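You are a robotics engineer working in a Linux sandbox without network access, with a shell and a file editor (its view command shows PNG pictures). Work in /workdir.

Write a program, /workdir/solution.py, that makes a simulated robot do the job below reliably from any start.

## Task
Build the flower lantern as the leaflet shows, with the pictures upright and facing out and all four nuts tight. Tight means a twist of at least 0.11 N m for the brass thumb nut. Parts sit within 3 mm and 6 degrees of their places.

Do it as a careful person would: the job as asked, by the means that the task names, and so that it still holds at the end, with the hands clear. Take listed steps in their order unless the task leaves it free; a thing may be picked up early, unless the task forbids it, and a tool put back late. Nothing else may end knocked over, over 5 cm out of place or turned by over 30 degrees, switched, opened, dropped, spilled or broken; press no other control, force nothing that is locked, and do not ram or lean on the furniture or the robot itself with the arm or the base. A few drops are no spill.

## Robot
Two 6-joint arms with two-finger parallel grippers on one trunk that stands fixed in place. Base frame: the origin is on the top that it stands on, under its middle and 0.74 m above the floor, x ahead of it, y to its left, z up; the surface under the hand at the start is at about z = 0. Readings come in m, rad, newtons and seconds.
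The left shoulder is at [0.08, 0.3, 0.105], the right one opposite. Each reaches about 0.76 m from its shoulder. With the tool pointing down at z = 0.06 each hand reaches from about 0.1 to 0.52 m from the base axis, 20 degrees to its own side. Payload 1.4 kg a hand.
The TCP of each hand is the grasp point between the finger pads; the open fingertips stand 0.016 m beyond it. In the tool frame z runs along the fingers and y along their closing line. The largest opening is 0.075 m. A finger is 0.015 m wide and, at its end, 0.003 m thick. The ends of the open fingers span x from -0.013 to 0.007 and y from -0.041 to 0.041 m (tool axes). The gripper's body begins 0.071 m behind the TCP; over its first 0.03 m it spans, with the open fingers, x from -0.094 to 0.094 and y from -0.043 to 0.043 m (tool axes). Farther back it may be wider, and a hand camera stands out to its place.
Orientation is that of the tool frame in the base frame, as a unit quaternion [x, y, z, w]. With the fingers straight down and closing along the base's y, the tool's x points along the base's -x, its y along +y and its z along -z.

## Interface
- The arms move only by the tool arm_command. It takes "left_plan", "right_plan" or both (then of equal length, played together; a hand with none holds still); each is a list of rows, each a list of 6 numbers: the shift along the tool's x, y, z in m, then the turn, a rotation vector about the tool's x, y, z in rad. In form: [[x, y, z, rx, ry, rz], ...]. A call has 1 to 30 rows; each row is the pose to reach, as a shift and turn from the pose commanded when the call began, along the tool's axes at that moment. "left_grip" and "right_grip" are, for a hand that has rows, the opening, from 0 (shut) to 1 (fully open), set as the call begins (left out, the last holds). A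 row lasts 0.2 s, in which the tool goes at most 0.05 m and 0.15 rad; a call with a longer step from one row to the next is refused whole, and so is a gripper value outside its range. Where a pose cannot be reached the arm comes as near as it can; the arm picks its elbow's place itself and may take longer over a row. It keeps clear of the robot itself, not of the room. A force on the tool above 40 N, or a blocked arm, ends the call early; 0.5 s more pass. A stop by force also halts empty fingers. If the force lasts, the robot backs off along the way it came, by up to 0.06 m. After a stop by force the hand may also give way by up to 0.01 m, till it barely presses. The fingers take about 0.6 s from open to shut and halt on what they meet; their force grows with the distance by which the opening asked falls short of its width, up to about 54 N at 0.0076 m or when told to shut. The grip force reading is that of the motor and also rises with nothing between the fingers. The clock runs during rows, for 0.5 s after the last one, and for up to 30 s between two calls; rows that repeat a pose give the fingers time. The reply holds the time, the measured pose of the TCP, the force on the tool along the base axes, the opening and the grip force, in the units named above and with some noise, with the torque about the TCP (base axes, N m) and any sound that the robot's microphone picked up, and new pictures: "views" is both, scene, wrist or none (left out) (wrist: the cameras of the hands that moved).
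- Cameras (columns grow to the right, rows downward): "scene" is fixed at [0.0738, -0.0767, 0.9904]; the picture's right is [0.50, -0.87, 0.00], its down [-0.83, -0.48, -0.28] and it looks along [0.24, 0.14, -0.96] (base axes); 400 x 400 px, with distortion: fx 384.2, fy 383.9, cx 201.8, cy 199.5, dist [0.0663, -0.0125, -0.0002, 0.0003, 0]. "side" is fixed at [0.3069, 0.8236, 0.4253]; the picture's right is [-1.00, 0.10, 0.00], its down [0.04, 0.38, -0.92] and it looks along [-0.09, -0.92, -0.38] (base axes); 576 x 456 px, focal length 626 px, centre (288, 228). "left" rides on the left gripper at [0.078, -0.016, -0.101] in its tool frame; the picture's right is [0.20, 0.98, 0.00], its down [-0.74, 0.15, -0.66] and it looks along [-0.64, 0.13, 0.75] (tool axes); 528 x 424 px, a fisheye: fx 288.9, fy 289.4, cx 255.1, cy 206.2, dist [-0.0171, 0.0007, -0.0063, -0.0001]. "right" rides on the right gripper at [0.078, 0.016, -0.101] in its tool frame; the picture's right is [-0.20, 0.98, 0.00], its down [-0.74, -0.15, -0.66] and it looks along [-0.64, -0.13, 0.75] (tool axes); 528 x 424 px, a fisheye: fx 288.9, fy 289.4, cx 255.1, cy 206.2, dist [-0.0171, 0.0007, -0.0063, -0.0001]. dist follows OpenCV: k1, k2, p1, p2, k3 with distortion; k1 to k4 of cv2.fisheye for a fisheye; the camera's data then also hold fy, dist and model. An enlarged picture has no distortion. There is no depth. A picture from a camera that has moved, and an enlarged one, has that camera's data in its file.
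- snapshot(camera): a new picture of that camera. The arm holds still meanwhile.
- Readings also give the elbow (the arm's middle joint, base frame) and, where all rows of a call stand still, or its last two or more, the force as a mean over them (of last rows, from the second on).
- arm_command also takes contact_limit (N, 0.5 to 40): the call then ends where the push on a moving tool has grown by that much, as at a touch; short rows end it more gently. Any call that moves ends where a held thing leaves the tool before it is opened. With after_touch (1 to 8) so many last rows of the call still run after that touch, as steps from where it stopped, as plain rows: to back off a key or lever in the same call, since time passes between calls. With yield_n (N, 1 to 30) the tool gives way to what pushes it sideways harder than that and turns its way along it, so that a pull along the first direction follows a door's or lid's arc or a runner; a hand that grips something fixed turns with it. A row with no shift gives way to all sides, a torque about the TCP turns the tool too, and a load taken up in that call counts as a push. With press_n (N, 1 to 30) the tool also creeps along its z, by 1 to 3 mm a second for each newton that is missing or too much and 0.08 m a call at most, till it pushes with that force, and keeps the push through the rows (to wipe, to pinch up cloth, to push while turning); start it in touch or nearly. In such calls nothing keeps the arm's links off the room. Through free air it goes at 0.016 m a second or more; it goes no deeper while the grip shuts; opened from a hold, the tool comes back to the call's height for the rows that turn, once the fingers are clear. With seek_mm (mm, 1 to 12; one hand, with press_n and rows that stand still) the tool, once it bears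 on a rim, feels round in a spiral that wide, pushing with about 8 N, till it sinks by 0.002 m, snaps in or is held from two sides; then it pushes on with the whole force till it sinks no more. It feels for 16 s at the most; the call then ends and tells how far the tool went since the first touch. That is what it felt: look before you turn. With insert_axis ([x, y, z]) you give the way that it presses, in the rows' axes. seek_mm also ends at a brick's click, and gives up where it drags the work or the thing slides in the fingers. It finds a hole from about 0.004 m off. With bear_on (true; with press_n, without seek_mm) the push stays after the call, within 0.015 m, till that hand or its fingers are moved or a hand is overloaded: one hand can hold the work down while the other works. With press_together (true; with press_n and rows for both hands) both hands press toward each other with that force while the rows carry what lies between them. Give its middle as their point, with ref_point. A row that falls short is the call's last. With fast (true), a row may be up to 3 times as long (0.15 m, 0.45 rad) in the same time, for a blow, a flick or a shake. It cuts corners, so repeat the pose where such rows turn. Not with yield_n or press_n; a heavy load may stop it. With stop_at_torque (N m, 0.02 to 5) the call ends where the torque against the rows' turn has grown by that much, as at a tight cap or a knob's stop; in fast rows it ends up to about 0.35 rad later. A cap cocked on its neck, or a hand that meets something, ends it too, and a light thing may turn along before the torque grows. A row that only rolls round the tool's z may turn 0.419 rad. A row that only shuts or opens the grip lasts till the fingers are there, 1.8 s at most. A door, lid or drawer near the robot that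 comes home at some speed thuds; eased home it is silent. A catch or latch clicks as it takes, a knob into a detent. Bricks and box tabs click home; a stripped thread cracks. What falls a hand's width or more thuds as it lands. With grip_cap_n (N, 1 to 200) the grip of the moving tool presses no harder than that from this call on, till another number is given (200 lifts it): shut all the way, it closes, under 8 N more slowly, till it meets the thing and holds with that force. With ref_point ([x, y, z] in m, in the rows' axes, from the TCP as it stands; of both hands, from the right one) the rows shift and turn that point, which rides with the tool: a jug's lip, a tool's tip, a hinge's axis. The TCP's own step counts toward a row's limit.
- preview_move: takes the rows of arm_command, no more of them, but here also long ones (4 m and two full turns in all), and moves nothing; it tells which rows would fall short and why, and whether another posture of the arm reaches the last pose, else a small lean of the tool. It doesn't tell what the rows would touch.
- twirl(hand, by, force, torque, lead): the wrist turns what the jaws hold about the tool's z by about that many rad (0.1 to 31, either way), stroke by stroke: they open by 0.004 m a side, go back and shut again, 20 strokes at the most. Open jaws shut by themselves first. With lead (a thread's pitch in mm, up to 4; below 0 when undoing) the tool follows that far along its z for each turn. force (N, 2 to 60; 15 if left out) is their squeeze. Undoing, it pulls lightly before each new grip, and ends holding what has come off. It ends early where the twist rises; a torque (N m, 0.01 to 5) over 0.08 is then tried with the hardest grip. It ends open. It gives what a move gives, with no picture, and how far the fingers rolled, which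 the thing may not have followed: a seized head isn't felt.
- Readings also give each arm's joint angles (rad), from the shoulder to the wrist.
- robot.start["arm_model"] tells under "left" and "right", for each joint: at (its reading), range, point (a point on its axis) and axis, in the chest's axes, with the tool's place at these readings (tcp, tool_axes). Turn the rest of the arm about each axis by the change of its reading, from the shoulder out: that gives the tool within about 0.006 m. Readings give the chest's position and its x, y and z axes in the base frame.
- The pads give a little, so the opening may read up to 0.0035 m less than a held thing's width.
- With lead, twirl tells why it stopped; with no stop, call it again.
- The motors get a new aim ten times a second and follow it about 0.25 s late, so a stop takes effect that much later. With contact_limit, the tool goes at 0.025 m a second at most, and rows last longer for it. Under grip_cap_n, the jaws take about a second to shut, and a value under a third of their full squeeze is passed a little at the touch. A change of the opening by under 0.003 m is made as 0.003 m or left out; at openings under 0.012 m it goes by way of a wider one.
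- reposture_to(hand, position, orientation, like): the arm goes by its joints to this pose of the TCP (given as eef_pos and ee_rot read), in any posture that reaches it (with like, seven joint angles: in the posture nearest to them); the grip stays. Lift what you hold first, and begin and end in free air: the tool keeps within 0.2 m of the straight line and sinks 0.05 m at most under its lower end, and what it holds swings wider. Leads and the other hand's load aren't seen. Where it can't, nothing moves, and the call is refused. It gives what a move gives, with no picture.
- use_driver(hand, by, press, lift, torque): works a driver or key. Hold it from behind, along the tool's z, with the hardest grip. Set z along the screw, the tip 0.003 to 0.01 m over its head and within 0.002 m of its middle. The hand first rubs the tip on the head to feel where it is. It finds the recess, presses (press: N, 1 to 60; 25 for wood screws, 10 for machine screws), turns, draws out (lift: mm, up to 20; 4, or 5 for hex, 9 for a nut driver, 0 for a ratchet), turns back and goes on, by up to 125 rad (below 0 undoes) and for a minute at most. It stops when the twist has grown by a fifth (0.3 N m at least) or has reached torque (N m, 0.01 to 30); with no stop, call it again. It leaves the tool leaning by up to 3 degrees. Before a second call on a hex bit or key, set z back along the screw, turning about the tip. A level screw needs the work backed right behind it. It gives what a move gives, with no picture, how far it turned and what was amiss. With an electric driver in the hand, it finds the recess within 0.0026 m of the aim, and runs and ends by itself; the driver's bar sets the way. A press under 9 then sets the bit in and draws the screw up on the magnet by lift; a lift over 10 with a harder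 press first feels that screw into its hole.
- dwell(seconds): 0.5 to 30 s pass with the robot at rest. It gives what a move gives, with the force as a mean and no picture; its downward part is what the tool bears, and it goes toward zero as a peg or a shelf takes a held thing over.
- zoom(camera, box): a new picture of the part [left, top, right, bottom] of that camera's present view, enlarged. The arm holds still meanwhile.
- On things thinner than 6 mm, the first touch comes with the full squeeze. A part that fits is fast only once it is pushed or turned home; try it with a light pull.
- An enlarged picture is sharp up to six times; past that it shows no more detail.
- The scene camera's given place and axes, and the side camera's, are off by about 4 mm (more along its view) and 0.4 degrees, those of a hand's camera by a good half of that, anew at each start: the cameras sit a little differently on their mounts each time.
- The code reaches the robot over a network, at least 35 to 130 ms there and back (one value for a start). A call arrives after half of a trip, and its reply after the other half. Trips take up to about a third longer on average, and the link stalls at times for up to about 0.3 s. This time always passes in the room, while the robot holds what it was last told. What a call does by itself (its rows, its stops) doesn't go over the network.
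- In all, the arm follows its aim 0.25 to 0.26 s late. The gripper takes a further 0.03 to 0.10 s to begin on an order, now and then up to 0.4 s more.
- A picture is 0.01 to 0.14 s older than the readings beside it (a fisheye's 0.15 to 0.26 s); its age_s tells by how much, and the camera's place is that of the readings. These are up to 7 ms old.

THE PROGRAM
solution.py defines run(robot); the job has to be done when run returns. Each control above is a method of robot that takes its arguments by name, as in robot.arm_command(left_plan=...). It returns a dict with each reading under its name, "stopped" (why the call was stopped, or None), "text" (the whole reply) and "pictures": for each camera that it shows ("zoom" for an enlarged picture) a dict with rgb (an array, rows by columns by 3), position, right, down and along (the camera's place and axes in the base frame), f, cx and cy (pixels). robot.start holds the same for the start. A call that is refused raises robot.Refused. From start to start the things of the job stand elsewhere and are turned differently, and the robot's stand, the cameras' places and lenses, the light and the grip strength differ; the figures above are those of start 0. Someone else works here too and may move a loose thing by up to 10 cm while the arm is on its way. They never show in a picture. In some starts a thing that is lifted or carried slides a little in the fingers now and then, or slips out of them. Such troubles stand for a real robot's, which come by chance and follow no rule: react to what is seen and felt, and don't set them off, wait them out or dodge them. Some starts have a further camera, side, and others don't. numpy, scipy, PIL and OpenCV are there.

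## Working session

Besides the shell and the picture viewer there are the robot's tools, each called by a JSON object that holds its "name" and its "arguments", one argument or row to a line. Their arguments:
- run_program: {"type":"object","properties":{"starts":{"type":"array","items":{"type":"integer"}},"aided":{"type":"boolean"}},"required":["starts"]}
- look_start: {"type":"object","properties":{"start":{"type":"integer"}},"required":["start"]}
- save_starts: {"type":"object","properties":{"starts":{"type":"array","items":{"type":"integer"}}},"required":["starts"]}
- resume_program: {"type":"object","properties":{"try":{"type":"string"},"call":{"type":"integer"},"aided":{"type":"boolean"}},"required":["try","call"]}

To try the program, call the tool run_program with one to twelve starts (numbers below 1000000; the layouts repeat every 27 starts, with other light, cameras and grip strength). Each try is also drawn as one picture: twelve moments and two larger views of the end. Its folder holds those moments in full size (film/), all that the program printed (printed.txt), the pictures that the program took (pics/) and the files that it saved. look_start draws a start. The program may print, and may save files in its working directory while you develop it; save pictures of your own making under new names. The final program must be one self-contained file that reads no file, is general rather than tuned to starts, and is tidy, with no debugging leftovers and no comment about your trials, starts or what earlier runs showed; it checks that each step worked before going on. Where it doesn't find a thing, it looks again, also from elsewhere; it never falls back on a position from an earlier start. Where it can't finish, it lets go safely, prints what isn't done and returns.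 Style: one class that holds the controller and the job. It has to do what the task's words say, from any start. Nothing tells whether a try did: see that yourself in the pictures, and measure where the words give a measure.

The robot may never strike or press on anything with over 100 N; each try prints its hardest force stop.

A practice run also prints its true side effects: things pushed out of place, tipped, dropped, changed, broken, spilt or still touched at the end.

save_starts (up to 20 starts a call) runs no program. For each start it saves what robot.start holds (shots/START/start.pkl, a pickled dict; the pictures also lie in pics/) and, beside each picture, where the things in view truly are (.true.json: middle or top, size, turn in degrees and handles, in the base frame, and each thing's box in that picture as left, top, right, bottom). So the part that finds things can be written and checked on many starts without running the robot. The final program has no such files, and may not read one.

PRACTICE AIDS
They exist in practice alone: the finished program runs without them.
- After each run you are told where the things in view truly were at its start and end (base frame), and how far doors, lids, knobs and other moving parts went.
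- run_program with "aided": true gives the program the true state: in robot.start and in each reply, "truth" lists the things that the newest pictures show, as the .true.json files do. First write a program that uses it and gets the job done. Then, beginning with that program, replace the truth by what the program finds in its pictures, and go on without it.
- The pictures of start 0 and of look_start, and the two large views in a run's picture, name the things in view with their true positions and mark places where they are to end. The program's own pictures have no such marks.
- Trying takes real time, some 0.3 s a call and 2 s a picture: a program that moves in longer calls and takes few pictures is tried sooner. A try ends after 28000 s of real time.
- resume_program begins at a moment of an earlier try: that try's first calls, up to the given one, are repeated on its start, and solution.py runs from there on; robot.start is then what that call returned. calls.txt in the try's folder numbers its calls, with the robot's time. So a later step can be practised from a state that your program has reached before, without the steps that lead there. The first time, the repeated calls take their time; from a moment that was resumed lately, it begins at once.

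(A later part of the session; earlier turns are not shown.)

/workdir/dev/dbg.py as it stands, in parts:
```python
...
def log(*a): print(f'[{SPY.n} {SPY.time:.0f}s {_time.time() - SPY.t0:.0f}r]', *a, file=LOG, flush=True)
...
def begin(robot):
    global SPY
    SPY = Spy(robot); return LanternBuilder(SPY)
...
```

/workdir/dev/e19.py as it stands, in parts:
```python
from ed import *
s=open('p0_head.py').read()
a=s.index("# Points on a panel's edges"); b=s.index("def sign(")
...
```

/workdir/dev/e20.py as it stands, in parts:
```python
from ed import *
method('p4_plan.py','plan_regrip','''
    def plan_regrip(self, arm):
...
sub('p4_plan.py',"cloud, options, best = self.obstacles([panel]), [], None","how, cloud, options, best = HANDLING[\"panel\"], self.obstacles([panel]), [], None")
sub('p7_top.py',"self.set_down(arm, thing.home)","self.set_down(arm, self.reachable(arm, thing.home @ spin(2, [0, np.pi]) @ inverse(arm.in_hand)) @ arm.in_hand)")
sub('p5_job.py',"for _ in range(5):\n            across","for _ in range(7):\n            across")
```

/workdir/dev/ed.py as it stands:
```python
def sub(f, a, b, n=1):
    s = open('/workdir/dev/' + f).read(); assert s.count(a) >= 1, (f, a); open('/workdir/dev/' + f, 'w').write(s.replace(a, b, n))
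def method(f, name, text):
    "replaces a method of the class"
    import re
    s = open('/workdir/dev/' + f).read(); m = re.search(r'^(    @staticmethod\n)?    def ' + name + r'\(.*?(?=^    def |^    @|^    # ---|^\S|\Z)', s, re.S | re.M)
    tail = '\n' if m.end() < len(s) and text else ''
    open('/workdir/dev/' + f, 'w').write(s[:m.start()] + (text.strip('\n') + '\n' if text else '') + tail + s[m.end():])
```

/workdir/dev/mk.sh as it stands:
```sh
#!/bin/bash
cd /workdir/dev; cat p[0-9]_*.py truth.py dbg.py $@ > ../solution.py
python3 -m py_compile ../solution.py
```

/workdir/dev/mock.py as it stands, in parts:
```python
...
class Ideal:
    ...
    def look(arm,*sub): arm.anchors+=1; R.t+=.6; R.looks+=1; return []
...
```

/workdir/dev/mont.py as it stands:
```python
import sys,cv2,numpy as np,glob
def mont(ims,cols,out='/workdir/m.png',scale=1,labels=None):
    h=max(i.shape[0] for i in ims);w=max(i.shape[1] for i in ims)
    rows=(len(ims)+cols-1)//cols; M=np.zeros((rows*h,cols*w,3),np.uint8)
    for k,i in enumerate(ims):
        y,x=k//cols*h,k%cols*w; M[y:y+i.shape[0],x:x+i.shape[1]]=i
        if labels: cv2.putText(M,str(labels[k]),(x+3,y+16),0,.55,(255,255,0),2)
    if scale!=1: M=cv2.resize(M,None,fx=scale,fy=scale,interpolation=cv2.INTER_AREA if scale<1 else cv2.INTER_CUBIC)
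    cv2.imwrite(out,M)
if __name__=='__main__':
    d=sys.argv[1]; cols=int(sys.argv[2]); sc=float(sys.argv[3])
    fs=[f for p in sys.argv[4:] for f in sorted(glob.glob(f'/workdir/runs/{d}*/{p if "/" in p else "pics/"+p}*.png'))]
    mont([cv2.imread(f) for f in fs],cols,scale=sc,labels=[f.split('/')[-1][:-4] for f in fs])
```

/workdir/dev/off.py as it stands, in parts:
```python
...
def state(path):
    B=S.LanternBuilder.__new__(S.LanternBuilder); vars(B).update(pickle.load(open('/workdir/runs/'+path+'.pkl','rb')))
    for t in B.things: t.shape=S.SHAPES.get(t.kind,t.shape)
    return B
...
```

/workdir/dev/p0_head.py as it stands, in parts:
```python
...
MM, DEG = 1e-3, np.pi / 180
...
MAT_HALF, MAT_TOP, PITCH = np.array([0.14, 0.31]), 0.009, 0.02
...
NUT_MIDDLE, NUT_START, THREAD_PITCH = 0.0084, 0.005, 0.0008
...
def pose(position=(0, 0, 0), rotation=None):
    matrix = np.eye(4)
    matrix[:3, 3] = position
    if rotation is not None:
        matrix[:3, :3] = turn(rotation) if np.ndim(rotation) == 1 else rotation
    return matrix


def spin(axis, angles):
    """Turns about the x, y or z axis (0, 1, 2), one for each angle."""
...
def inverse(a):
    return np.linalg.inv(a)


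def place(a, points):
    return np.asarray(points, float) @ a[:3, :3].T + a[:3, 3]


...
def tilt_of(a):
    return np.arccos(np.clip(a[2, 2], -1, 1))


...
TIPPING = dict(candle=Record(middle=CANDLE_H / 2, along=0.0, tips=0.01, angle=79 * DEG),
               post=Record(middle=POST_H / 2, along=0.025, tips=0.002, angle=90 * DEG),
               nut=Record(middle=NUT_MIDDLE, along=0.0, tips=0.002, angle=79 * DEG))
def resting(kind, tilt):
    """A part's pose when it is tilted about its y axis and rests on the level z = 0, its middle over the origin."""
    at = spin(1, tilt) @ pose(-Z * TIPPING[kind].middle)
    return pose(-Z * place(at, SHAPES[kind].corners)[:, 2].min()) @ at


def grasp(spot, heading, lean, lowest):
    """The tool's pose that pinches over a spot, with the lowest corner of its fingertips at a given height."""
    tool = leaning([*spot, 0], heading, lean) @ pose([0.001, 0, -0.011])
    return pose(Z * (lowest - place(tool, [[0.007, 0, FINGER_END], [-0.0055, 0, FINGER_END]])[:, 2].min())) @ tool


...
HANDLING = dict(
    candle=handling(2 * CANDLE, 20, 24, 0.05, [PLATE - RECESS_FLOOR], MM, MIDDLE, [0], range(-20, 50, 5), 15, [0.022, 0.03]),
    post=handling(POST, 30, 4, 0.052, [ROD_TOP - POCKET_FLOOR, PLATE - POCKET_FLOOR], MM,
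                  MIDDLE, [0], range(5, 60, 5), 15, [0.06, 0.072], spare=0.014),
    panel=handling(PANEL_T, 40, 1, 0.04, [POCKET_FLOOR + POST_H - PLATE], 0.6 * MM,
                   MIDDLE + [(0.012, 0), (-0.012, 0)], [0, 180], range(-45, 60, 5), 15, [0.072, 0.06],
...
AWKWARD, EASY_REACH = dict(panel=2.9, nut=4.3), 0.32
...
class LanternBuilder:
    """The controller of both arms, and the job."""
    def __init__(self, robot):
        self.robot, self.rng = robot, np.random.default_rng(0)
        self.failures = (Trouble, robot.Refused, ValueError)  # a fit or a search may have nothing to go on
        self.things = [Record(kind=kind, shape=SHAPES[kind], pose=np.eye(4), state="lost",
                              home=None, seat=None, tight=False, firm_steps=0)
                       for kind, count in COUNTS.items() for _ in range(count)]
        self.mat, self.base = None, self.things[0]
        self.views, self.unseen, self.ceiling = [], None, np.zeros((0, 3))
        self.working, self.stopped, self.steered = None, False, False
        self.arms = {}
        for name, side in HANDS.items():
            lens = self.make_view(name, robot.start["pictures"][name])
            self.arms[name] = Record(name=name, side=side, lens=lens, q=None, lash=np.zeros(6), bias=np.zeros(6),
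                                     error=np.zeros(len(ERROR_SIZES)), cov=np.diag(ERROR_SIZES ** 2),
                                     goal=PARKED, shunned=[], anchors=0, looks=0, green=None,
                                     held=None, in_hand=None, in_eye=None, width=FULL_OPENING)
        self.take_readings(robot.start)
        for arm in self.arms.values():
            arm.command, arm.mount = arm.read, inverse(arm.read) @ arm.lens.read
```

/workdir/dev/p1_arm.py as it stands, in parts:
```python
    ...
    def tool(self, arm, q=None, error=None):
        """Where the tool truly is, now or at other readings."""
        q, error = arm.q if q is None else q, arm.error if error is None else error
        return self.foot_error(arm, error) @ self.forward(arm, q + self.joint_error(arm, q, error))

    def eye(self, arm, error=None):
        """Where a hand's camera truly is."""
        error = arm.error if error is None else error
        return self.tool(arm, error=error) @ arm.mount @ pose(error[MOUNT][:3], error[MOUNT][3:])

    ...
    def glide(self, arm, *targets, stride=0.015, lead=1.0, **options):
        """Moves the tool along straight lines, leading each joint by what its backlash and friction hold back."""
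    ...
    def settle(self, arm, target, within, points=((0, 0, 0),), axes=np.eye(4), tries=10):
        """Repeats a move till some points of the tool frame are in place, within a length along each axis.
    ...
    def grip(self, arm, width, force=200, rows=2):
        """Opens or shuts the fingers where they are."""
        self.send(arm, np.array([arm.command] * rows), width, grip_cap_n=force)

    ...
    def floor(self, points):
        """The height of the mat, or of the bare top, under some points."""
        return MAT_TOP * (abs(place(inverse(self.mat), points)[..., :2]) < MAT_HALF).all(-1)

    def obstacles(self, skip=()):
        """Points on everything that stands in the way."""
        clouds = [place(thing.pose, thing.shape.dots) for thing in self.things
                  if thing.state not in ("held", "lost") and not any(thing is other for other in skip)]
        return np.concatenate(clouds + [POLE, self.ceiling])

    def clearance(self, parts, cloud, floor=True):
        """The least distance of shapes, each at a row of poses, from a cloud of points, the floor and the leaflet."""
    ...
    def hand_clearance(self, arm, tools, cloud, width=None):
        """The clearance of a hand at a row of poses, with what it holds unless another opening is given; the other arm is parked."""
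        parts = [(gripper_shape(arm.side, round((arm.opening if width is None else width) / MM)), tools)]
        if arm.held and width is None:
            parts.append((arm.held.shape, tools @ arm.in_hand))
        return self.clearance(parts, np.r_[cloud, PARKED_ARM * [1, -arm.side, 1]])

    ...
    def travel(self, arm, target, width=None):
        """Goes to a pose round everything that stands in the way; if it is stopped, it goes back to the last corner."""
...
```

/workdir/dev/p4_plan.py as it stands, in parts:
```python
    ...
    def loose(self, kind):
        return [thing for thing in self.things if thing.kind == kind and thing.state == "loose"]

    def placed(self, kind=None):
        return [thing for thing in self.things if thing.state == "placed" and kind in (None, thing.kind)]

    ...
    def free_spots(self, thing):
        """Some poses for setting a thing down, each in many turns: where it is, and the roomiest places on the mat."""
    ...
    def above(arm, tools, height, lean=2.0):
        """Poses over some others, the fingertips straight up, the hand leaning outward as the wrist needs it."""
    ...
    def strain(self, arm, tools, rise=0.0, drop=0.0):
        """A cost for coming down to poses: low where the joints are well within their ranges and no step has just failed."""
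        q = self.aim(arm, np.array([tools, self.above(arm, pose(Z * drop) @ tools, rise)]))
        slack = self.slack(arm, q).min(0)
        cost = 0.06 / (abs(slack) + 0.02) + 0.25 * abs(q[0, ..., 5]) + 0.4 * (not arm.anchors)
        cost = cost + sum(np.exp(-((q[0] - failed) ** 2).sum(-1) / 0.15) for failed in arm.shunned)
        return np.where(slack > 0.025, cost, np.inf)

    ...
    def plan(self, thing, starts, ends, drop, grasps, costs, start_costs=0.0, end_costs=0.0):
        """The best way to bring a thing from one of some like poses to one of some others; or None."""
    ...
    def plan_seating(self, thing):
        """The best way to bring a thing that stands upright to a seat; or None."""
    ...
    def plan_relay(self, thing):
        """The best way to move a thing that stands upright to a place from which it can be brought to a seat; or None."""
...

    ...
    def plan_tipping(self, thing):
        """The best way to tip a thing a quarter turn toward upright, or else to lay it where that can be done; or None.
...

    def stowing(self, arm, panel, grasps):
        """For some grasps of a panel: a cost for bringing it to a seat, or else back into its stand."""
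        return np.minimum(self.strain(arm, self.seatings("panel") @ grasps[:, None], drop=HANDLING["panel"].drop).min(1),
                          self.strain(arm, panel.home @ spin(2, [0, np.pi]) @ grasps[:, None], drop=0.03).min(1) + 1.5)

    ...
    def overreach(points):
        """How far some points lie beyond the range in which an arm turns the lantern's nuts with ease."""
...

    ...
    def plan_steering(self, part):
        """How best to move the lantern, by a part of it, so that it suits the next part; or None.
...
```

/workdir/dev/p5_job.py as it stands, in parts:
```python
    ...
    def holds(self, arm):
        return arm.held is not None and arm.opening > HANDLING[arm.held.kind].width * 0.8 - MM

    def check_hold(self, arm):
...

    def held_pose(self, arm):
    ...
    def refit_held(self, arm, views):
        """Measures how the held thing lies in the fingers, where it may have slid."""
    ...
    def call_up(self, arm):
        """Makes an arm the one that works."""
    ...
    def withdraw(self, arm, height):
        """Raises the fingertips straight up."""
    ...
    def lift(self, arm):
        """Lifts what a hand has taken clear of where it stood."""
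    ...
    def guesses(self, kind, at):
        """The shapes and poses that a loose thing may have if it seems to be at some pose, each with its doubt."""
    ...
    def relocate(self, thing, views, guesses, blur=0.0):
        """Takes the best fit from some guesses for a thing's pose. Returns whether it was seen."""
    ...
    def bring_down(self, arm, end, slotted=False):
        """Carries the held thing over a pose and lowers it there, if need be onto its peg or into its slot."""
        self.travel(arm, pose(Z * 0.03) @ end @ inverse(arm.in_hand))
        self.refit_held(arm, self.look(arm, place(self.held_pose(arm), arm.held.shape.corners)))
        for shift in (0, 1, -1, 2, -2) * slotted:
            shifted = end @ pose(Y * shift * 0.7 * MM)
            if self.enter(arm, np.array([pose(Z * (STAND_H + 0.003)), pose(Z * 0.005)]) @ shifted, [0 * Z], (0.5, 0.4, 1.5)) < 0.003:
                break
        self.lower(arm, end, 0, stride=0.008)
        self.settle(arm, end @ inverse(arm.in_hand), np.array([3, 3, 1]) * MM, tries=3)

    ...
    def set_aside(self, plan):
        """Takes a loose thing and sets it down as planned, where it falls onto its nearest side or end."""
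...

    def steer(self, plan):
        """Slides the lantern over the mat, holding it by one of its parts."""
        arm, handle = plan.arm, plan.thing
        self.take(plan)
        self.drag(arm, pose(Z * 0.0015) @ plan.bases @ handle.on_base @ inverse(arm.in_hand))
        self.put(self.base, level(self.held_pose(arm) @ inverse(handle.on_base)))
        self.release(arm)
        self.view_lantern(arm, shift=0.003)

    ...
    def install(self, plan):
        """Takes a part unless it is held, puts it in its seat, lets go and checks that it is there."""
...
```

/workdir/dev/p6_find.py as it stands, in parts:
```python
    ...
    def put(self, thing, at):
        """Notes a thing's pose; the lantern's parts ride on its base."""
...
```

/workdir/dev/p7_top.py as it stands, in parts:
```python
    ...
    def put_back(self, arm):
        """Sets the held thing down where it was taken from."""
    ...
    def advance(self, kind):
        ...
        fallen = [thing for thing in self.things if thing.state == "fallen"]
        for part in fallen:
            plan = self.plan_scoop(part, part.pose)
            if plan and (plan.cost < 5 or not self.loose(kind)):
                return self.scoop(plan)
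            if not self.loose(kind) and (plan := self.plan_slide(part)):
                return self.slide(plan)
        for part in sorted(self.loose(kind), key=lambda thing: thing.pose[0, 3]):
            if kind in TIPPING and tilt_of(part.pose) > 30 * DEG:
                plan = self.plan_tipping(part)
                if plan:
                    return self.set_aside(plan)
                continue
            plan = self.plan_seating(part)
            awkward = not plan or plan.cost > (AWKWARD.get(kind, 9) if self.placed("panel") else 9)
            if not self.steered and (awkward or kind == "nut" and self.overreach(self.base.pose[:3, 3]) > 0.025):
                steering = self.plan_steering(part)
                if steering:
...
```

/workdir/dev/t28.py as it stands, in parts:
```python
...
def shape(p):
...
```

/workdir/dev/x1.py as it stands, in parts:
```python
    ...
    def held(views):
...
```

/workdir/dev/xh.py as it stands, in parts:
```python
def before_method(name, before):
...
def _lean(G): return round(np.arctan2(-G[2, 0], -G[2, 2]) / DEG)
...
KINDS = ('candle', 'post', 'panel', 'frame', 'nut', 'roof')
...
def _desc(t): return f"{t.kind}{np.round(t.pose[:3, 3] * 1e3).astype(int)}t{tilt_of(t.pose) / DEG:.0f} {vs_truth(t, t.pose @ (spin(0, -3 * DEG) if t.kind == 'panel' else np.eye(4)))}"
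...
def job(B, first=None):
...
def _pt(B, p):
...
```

```bash
cd /workdir/dev; python3 - <<'E'
from ed import sub, method
sub('p0_head.py', 'home=None, seat=None, tight=False', 'home=None, seat=None, tries=0, tight=False')
sub('p4_plan.py', '''    def stowing(self''', '''    def plan_shifting(self, nut):
        """The best way to pinch a nut however it lies, if need be over what it leans on, and to move it into the open; or None."""
        middle, options = place(nut.pose, Z * NUT_MIDDLE), np.array(list(itertools.product(range(-20, 45, 10), (3, 7, 11))))
        return self.plan(nut, pose([*middle[:2], self.floor(middle)]) @ HANDLING["nut"].turns, self.free_spots(nut)[24:], 0.03,
                         np.array([grasp((0, 0), 0, lean * DEG, tips * MM) for lean, tips in options]),
                         abs(options - [10, 3]) @ [0.03, 0.25])

    def stowing(self''')
sub('p5_job.py', 'arm.opening > HANDLING[arm.held.kind].width * 0.8 - MM', 'arm.opening > min(HANDLING[arm.held.kind].width * 0.8 - MM, 0.01)')
sub('p5_job.py', '''        self.refit_held(arm, self.look(arm, place(self.held_pose(arm), arm.held.shape.corners)))
        for shift''', '''        with contextlib.suppress(Trouble):
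            self.refit_held(arm, self.look(arm, place(self.held_pose(arm), arm.held.shape.corners)))
        self.check_hold(arm)
        for shift''')
sub('p5_job.py', '''    def steer(self, plan):''', '''    def shift(self, plan):
        """Pinches a nut of which only the middle is known, and lets it go in the open; it is then looked for anew."""
        arm, nut, how = plan.arm, plan.thing, HANDLING["nut"]
        self.call_up(arm)
        self.travel(arm, self.above(arm, plan.start @ plan.grasp, how.rise), how.gape)
        self.relocate(nut, self.look(arm, place(nut.pose, nut.shape.corners)), self.guesses("nut", nut.pose))
        target = pose([*place(nut.pose, Z * NUT_MIDDLE)[:2], plan.start[2, 3]], plan.start[:3, :3]) @ plan.grasp
        self.settle(arm, self.above(arm, target, how.rise), np.array([2, 2, 4]) * MM)
        self.glide(arm, target, stride=0.01, hold=0)
        self.settle(arm, target, np.array([1.5, 1.5, 1.5]) * MM, tries=3)
        arm.held, arm.in_hand, nut.home, nut.tries = nut, inverse(plan.grasp), plan.end, 0
        arm.in_eye = inverse(self.eye(arm)) @ self.held_pose(arm)
        self.grip(arm, 0, how.force, rows=4)
        self.lift(arm)
        self.put_back(arm)

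    def steer(self, plan):''')
sub('p7_top.py', '''            if kind in TIPPING and tilt_of(part.pose) > 30 * DEG:
''', '''            part.tries += 1
            if kind == "nut" and part.tries > 3 and (plan := self.plan_shifting(part)):
                return self.shift(plan)
            if kind in TIPPING and tilt_of(part.pose) > 30 * DEG:
''')
E
grep -n "tries" p*_*.py | grep -v "tries=\|tries)" ; cat truth.py; sed -n 1,200p mock.py | head -120
```

```text
p1_arm.py:165:            if miss() < 1 + attempt / tries:
p5_job.py:114:        thing.home, thing.tries, thing.shape = start, 0, SHAPES[thing.kind]
p5_job.py:222:        arm.held, arm.in_hand, nut.home, nut.tries = nut, inverse(plan.grasp), plan.end, 0
p5_job.py:264:        panel.tries = 0
p5_job.py:390:        part.seat, part.tries = seat, part.tries + 1
p7_top.py:32:                plan = arm.held.seat is not None and arm.held.tries < 3 and self.plan_seating_held(arm)
p7_top.py:45:            part.tries += 1
p7_top.py:46:            if kind == "nut" and part.tries > 3 and (plan := self.plan_shifting(part)):

# ---- development only: things from the truth
def things_from_truth(B, truth):
    kinds = {'base': 'base', 'post': 'post', 'panel': 'panel', 'frame': 'frame', 'nut': 'nut', 'candle': 'candle', 'roof': 'roof'}
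    seen = {(t['name'], tuple(t['centre'])): t for t in truth}
    out = []
    for t in seen.values():
        kind = next((k for k in kinds if t['name'].endswith(k)), None)
        if kind is None: continue
        R = turn(Z * t['yaw'] * DEG)
        if kind == 'panel': R = R @ turn(-X * 3 * DEG)
        if kind == 'nut': R = R @ turn(X * t['tilt'] * DEG) @ turn(-Z * np.pi / 2)
        at = pose(t['centre'], R) @ pose(-Z * t['size'][2] / 2)
        if kind != 'panel' and t['tilt'] == 0: at[2, 3] = round(t['foot_top_z'][0] / .009) * .009
        out.append(Record(kind=kind, pose=at, shape=SHAPES[kind], state='loose', tight=False, firm_steps=0, home=None))
    for t in list(out):
        k = dict(panel='stand', post='peg').get(t.kind)
        if k: out.append(Record(kind=k, pose=pose([*t.pose[:2, 3], MAT_TOP], Z * yaw_of(t.pose)), shape=SHAPES[k], state='fixed'))
    out.append(Record(kind='rails', pose=mat_from(out) @ pose([.06, -.16, 0], Z * np.pi / 2), shape=SHAPES['rails'], state='fixed'))
    return out
def mat_from(things):
    P = np.array(sorted(t.pose[:3, 3].tolist() for t in things if t.kind == 'post'))
    yaw = np.arctan2(*(P[-1] - P[0])[1::-1])
    return pose([*P.mean(0)[:2], MAT_TOP], Z * yaw) @ pose(-Y * .125)
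"ideal robot: checks the planning and the code paths of the whole job"
from off import *
import traceback
class Ideal:
    def __init__(s,B):
        s.B=B; s.t=0; s.n=0; s.cmd={n:a.read.copy() for n,a in B.arms.items()}; s.read=dict(s.cmd); s.open={n:.075 for n in B.arms}; s.width=0; s.looks=0; s.clip=0
    def reply(s):
        r=dict(stopped=None,time_s=s.t,text='')
        for n in s.cmd:
            r.update({n+'_eef_pos':s.read[n][:3,3],n+'_ee_rot':Rotation.from_matrix(s.read[n][:3,:3]).as_quat(),n+'_opening':s.open[n],n+'_contact_force':[0,0,0],n+'_torque':[0,0,0]})
        return r
    def arm_command(s,fast=False,**k):
        s.n+=1
        for n,a in s.B.arms.items():
            rows=k.get(n+'_plan')
            if rows is None: continue
            assert 1<=len(rows)<=30
            P=[np.eye(4)]+[pose(r[:3],r[3:]) for r in rows]
            for p,q in zip(P,P[1:]):
                g=gap(p,q); assert np.linalg.norm(g[:3])<=.05*(3 if fast else 1) and np.linalg.norm(g[3:])<=.15*(3 if fast else 1),g
            s.cmd[n]=s.cmd[n]@P[-1]; q=B.joints(a,s.cmd[n])
            d=q-a.q; q=a.q+np.sign(d)*np.maximum(abs(d)-STICTION*.8,0)
            s.read[n]=B.forward(a,np.clip(q,Q_MIN,Q_MAX)); s.t+=.2*len(rows)+.6
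            if n+'_grip' in k: s.open[n]=max(k[n+'_grip']*.075,s.width)
        return s.reply()
def mock(s,seed):
    global B
    B=fake(s); R=B.robot=Ideal(B); rng=np.random.default_rng(seed); B.rng=rng
    for a in B.arms.values(): a.error=rng.normal(size=39)*ERROR_SIZES*.8; a.error[LASH]=-.1*DEG; a.error[PLAY]=0
    def look(arm,*sub): arm.anchors+=1; R.t+=.6; R.looks+=1; return []
    B.look=look; B.fit=lambda thing,views,at,prior,*a,**k: Record(pose=at,share=1.,cov=prior,count=99)
    take,tighten=B.take,B.tighten
    def take2(plan): R.width=HANDLING[plan.thing.kind].width; return take(plan)
    B.take=take2; B.tighten=lambda *a: tighten(*a)*0+.24
    return B,R
if __name__=='__main__':
  seed=int(os.environ.get('SEED',0))
  for s in [int(a) for a in sys.argv[1:]] or LAYOUTS:
    B,R=mock(s,seed*100+s); out=[]; t0=time.process_time()
    for name in ('install','steer','set_aside'):
        def f(plan,old=getattr(B,name),name=name): out.append(dict(install='',steer='S',set_aside='T')[name]+f'{plan.arm.name[0]}{plan.cost:.1f}'+(('/%.0f'%(1e3*(np.linalg.norm(B.obstacles([B.base,*B.placed(),*B.loose('nut')])[:,:2]-plan.bases[-1][:2,3],axis=1).min()-.092))) if name=='steer' and plan.thing.kind!='frame' else '')); return old(plan)
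        setattr(B,name,f)
    try:
        B.unseen=np.ones(len(TABLE_SPOTS)); B.keep=lambda *a:0
        for t in B.things:
            t.seat=None
            if t.kind=='panel': t.pose=level(t.pose); t.shape=SHAPES[list(RACKS)[0]]
        B.things=[t for t in B.things if t.kind!='stand']
        def relocate(thing,views,guesses,blur=0): return True
        B.relocate=relocate
        B.ceiling=B.clutter()
        for a in B.arms.values(): B.rise(a)
        for a in B.arms.values(): B.park(a)
        k=0; last=None
        while B.undone():
            kind=B.undone()[0]
            if kind!=last: out.append(kind[:3]+':'); k=0; last=kind
            B.advance(kind); k+=1; assert k<20
        for a in B.arms.values(): B.park(a)
        out.append('r '+' '.join(str(round(min(np.linalg.norm((n.pose[:3,3]-FOOT*[1,sd,1])[:2]) for sd in (1,-1))*100)) for n in B.placed('nut')))
    except Exception as e: out.append('FAIL '+repr(e)+' '+' '.join(f'{f.name}:{f.lineno}' for f in traceback.extract_tb(e.__traceback__)[1:]))
    print(f'{s:2d} {R.t:.0f}s {R.n}c {R.looks}l cpu{time.process_time()-t0:.0f}',' '.join(out),flush=True)
```

```bash
cd /workdir/dev; ls -d ../runs/03[67]* ; cat > t58.py <<'E'
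from off import *
import sys
rng=np.random.default_rng(1)
for run in sys.argv[1:]:
    fs=sorted(glob.glob(f'/workdir/runs/{run}/state*.pkl'),key=lambda f:int(f.split('state')[-1][:-4]))
    for f in fs:
        B=state(f[len('/workdir/runs/'):-4])
        if len(B.placed('nut'))==3 and B.placed('nut')[-1].tight: break
    for a in B.arms.values(): a.shunned=[]
    nut=B.loose('nut')[0]; cloud=B.obstacles([nut]); low=cloud[(cloud[:,2]<.03)&(abs(place(inverse(B.mat),cloud)[:,:2])<MAT_HALF).all(1)]
    out=[]
    while len(out)<14:
        p=low[rng.integers(len(low))]+np.r_[rng.normal(0,.012,2),0]; p[2]=MAT_TOP
        at=pose(p,Z*rng.uniform(0,6.3))@resting('nut',rng.choice([0,np.pi/2,np.pi/2,np.pi]))
        c=B.clearance([(nut.shape,at[None])],cloud,floor=False)
        if not 0<c<.002 or KDTree(cloud[:,:2]).query(p[:2])[0]<.006: continue
        nut.pose=at; t=time.process_time()
        old=bool(B.plan_tipping(nut) if tilt_of(at)>.5 else B.plan_seating(nut) or B.plan_relay(nut)); t1=time.process_time()
        new=B.plan_shifting(nut)
        near=min((o for o in B.things if o is not nut),key=lambda o:np.linalg.norm(place(o.pose,o.shape.dots)-p,axis=1).min()).kind
        out.append(f"{near[:4]}@{p[0]:.2f},{p[1]:.2f}/{tilt_of(at)/DEG:.0f}:{int(old)}{int(bool(new))}({time.process_time()-t1:.0f}s)")
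    print(run,*out,flush=True)
E
timeout 550 python3 t58.py $(ls ../runs | grep ^036 | head -3)
```

```text
../runs/036_start167
../runs/036_start171
../runs/036_start173
../runs/036_start179
../runs/036_start180
../runs/036_start181
../runs/036_start183
../runs/036_start185
../runs/037_start157
../runs/037_start164
../runs/037_start172
../runs/037_start175
../runs/037_start176
../runs/037_start186
../runs/037_start187
../runs/037_start188
036_start167 stan@0.19,0.28/180:01(1s) stan@0.27,0.38/90:01(2s) rail@0.37,-0.03/90:01(4s) stan@0.32,0.29/0:11(5s) rail@0.33,-0.09/90:01(4s) roof@0.19,-0.12/90:01(8s) rail@0.39,-0.03/0:11(4s) base@0.32,0.18/90:00(2s) stan@0.30,0.34/0:01(5s) base@0.38,0.15/180:00(2s) rail@0.39,-0.03/90:01(4s) stan@0.38,0.36/180:11(4s) stan@0.40,0.38/90:01(5s) stan@0.35,0.38/90:01(2s)
036_start171 base@0.32,-0.24/0:00(2s) stan@0.36,0.01/90:01(5s) roof@0.30,-0.54/0:11(5s) base@0.40,-0.14/90:00(2s) stan@0.38,-0.01/180:11(4s) base@0.48,-0.22/90:00(2s) rail@0.44,-0.44/0:11(5s) rail@0.35,-0.36/90:11(3s) stan@0.49,-0.04/0:01(4s) base@0.33,-0.26/90:00(2s) stan@0.49,-0.06/90:01(5s) stan@0.30,-0.04/90:01(7s) rail@0.39,-0.46/0:11(9s) stan@0.38,-0.04/90:01(4s)
036_start173 stan@0.31,0.11/180:11(3s) stan@0.35,0.09/90:01(5s) stan@0.35,0.02/0:11(4s) stan@0.35,0.05/90:01(4s) base@0.28,-0.17/90:00(2s) stan@0.48,0.08/90:00(1s) stan@0.48,0.04/0:00(1s) base@0.45,-0.16/180:00(2s) base@0.38,-0.06/90:00(3s) stan@0.48,0.08/90:01(2s) rail@0.43,-0.37/90:01(7s) stan@0.25,0.06/90:01(5s) stan@0.28,0.01/90:01(4s) stan@0.31,0.10/180:11(6s)
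```

```bash
cd /workdir/dev; python3 - <<'E'
from ed import sub, method
sub('p4_plan.py', 'itertools.product(range(-20, 45, 10), (3, 7, 11))', 'itertools.product(range(-25, 50, 10), (3, 7, 11))')
sub('p7_top.py', '''            if kind in TIPPING and tilt_of(part.pose) > 30 * DEG:
                plan = self.plan_tipping(part)
                if plan:
                    return self.set_aside(plan)
                continue
            plan = self.plan_seating(part)
''', '''            tipped = kind in TIPPING and tilt_of(part.pose) > 30 * DEG
            plan = self.plan_tipping(part) if tipped else self.plan_seating(part)
            if plan and tipped:
                return self.set_aside(plan)
''')
E
sed -n 25,70p p7_top.py
cat > t59.py <<'E'
from off import *
import sys
rng=np.random.default_rng(1)
for run in sys.argv[1:]:
    fs=sorted(glob.glob(f'/workdir/runs/{run}/state*.pkl'),key=lambda f:int(f.split('state')[-1][:-4]))
    for f in fs:
        B=state(f[len('/workdir/runs/'):-4])
        if len(B.placed('nut'))==3 and B.placed('nut')[-1].tight: break
    for a in B.arms.values(): a.shunned=[]
    nut=B.loose('nut')[0]; base=B.base.pose; out=[]
    for side in range(4):
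        B.put(B.base,base)
        p=place(base@spin(2,side*np.pi/2),[.076,rng.uniform(-.05,.05),0]); p[2]=B.floor(p)
        nut.pose=pose(p,Z*rng.uniform(0,6.3))@resting('nut',np.pi/2)
        r=f'{p[0]:.2f},{p[1]:.2f}:{int(bool(B.plan_tipping(nut)))}{int(bool(B.plan_shifting(nut)))}'
        st=B.plan_steering(nut)
        if st:
            B.put(B.base,st.bases[-1]); r+=f'>{np.linalg.norm((B.base.pose-base)[:2,3])*1e3:.0f}/{np.linalg.norm((B.base.pose[:3,3]-p)[:2])*1e3:.0f}:{int(bool(B.plan_tipping(nut)))}{int(bool(B.plan_shifting(nut)))}'
        out.append(r)
    print(run,*out,flush=True)
E
timeout 550 python3 t59.py $(ls ../runs | grep ^036 | head -6)
```

```text
        """Takes the next step toward having all parts of a kind in the lantern."""
        if self.lost("base"):
            raise Trouble("the lantern's base is not found")
        for arm in self.arms.values():
            if arm.held:
                if arm.held.kind == "panel":
                    self.turn_upright(arm)
                plan = arm.held.seat is not None and arm.held.tries < 3 and self.plan_seating_held(arm)
                return self.install(plan) if plan else self.put_back(arm)
        for nut in self.placed("nut"):
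            if not nut.tight:
                return self.fasten(nut)
        fallen = [thing for thing in self.things if thing.state == "fallen"]
        for part in fallen:
            plan = self.plan_scoop(part, part.pose)
            if plan and (plan.cost < 5 or not self.loose(kind)):
                return self.scoop(plan)
            if not self.loose(kind) and (plan := self.plan_slide(part)):
                return self.slide(plan)
        for part in sorted(self.loose(kind), key=lambda thing: thing.pose[0, 3]):
            part.tries += 1
            if kind == "nut" and part.tries > 3 and (plan := self.plan_shifting(part)):
                return self.shift(plan)
            tipped = kind in TIPPING and tilt_of(part.pose) > 30 * DEG
            plan = self.plan_tipping(part) if tipped else self.plan_seating(part)
            if plan and tipped:
                return self.set_aside(plan)
            awkward = not plan or plan.cost > (AWKWARD.get(kind, 9) if self.placed("panel") else 9)
            if not self.steered and (awkward or kind == "nut" and self.overreach(self.base.pose[:3, 3]) > 0.025):
                steering = self.plan_steering(part)
                if steering:
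                    self.steered = True
                    return self.steer(steering)
            if plan:
                self.steered = False
                return self.install(plan)
        for part in self.loose(kind) * (kind != "panel"):
            if tilt_of(part.pose) < 30 * DEG and (plan := self.plan_relay(part)):
                return self.set_aside(plan)
        raise Trouble(f"no {kind} can be brought to its place", *(fallen + self.loose(kind))[-1:])

    def undone(self):
        """The kinds of parts that are not all in place yet, or not tight, in the leaflet's order."""
        return [kind for kind in HANDLING
                if sum(kind != "nut" or part.tight for part in self.placed(kind)) < COUNTS[kind]]

036_start167 0.38,0.10:01>72/141:11 0.34,0.18:01>67/143:11 0.23,0.12:01>72/138:11 0.34,0.03:01>64/143:11
036_start171 0.34,-0.26:00>30/106:01 0.46,-0.27:01>72/132:01 0.47,-0.20:00>71/148:11 0.38,-0.15:01>73/131:11
036_start173 0.33,-0.07:00>70/134:11 0.29,-0.18:00>71/148:11 0.44,-0.18:00>53/131:11 0.41,-0.09:00>70/146:11
036_start179 0.43,0.13:00>72/148:11 0.38,0.20:00>72/146:11 0.30,0.22:00>70/129:01 0.29,0.08:00
036_start180 0.27,0.17:00>74/133:11 0.27,0.06:00>45/121:11 0.33,0.03:00>21/104:01 0.39,0.16:00>74/139:01
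036_start181 0.41,0.16:00>46/117:11 0.31,0.20:00>63/133:11 0.26,0.08:00>71/152:11 0.35,0.05:00>28/98:11
```

```bash
cd /workdir/dev; python3 - <<'E'
from ed import sub, method
sub('p7_top.py', '''            if kind == "nut" and part.tries > 3 and (plan := self.plan_shifting(part)):
                return self.shift(plan)
''', '''            if kind == "nut" and part.tries > 3 and (plan := self.plan_shifting(part)):
                self.steered = False
                return self.shift(plan)
''')
sub('p7_top.py', '''            if plan and tipped:
                return self.set_aside(plan)
            awkward = not plan or plan.cost > (AWKWARD.get(kind, 9) if self.placed("panel") else 9)
            if not self.steered and (awkward or kind == "nut" and self.overreach(self.base.pose[:3, 3]) > 0.025):
                steering = self.plan_steering(part)
                if steering:
                    self.steered = True
                    return self.steer(steering)
            if plan:
                self.steered = False
                return self.install(plan)
''', '''            far = kind == "nut" and self.overreach(self.base.pose[:3, 3]) > 0.025
            awkward = not plan or not tipped and (far or plan.cost > (AWKWARD.get(kind, 9) if self.placed("panel") else 9))
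            if awkward and not self.steered and (steering := self.plan_steering(part)):
                self.steered = True
                return self.steer(steering)
            if plan:
                self.steered = False
                return self.set_aside(plan) if tipped else self.install(plan)
''')
sub('truth.py', "firm_steps=0, home=None", "firm_steps=0, home=None, tries=0")
E
cat > x16.py <<'E'
DROP = Record(armed=False, count=collections.Counter(), plan={}, rng=None, seen=set())
before_method('slide', lambda B, p: log('== SLIDE', p.arm.name, (p.tools[1] - p.tools[0])[:2, 3] * 1e3, _pt(B, p.thing)))
before_method('shift', lambda B, p: log('== SHIFT', p.arm.name, round(p.cost, 1), p.start[:3, 3] * 1e3, p.end[:3, 3] * 1e3, 'lean', _lean(p.grasp), _desc(p.thing)))
before_method('put_back', lambda B, arm: log('== PUT BACK', arm.held.kind, arm.opening))
def _ins(B, arm, seat):
    kind = arm.held.kind; DROP.count[kind] += 1
    DROP.armed = DROP.plan.get((kind, DROP.count[kind]), False)
    if kind == 'nut' and DROP.plan.get('edges') and len(B.placed('nut')) not in DROP.seen:
        DROP.seen.add(len(B.placed('nut')))
        want = ['rails', 'base', 'rails', 'rails'][len(B.placed('nut'))]
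        for _ in range(300):
            t = next(t for t in B.things if t.kind == want); cloud = B.obstacles(); pts = place(t.pose, t.shape.dots)
            p = pts[DROP.rng.integers(len(pts))] + np.r_[DROP.rng.normal(0, .006, 2), 0]; p[2] = MAT_TOP
            d = KDTree(cloud[:, :2]).query(p[:2])[0]
            if not .004 < d < .010 or abs(place(inverse(B.base.pose), p)[:2]).max() < .068: continue
            h = DROP.rng.uniform(.012, .03) if want == 'rails' else .06
            tools = pose(p + Z * h) @ spin(2, np.arange(24) * 15 * DEG) @ inverse(arm.in_hand) ; c = B.strain(arm, tools)
            ok = [i for i in np.argsort(c) if np.isfinite(c[i]) and B.hand_clearance(arm, tools[i][None], cloud, .024) > .003]
            if ok:
                B.travel(arm, pose(Z * .0) @ tools[ok[0]]); log('== DROP at', p * 1e3, want); B.grip(arm, .024); B.withdraw(arm, .02); B.grip(arm, 0, rows=4); break
before_method('insert', _ins)
def _send(old=LanternBuilder.send):
    def new(B, arm, reads, width=None, **o):
        if DROP.armed is not False and len(reads) > 3:
            k, DROP.armed = max(int(DROP.armed * len(reads)), 1), False
            old(B, arm, reads[:k], width, **o); log('== DROP at', B.tool(arm)[:3, 3] * 1e3)
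            old(B, arm, reads[k - 1:k], HANDLING[arm.held.kind].width + .009); old(B, arm, reads[k:k + 1], 0)
            return old(B, arm, reads[k:], None, **o)
        return old(B, arm, reads, width, **o)
    LanternBuilder.send = new
_send()
def run(robot):
    global VERBOSE
    VERBOSE = 2
    n = int(_os.getcwd().split('start')[-1]); rng = DROP.rng = np.random.default_rng(n); kinds = KINDS
    if n // 100 == 20:
        DROP.plan, kinds = dict(edges=1), ('post', 'frame', 'nut')
        def fasten(B, nut): nut.tight = True; B.withdraw(B.working, .03)
        LanternBuilder.fasten = fasten
    if n // 100 == 21: DROP.plan, kinds = {('panel', int(rng.integers(1, 4))): rng.uniform(0.05, .65)}, ('post', 'panel')
    if n // 100 == 22: DROP.plan, kinds = {k: rng.uniform(.05, .6) for k in (('candle', 1), ('post', 1), ('post', 4), ('frame', 1), ('roof', 1))}, ('candle', 'post', 'frame', 'roof')
    und = LanternBuilder.undone; LanternBuilder.undone = lambda B: [k for k in und(B) if k in kinds]
    job(begin(robot))
E
SEED=1 timeout 300 python3 mock.py 1 2 22; ./mk.sh xh.py x16.py; python3 -c "
for n in (2001,2008,2012,2101,2104,2109,2115,2200,2203): print(n,n%27)"
```

```text
 1 898s 476c 130l cpu30 can: r1.5 pos: r0.9 r0.9 r1.0 r1.1 pan: r0.8 Sr8.8/16 r1.2 r2.0 Sr1.5/17 r1.0 fra: r0.8 nut: Sr0.1 r3.9 r2.6 Sr0.1 r4.0 Sr0.1 r2.4 roo: r0.6 r 37 37 28 28
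 2 901s 443c 132l cpu26 can: r1.7 pos: r1.3 l1.7 l1.1 l1.4 pan: l1.6 l1.4 Sl2.8/12 l1.1 l1.4 fra: r1.4 nut: l2.0 Tl1.9 l2.2 Tr1.5 l2.5 l2.9 roo: l1.0 r 30 39 28 37
22 892s 478c 132l cpu25 can: r1.6 pos: r1.0 r1.1 r1.2 r1.2 pan: r1.0 Sr9.7/16 r1.5 r2.0 Sr2.5/17 r2.0 fra: r1.0 nut: r2.5 Tr2.4 Sr0.2 r2.8 Sr0.2 r2.7 r2.7 roo: r1.2 r 37 36 27 28
2001 3
2008 10
2012 14
2101 22
2104 25
2109 3
2115 9
2200 13
2203 16
```

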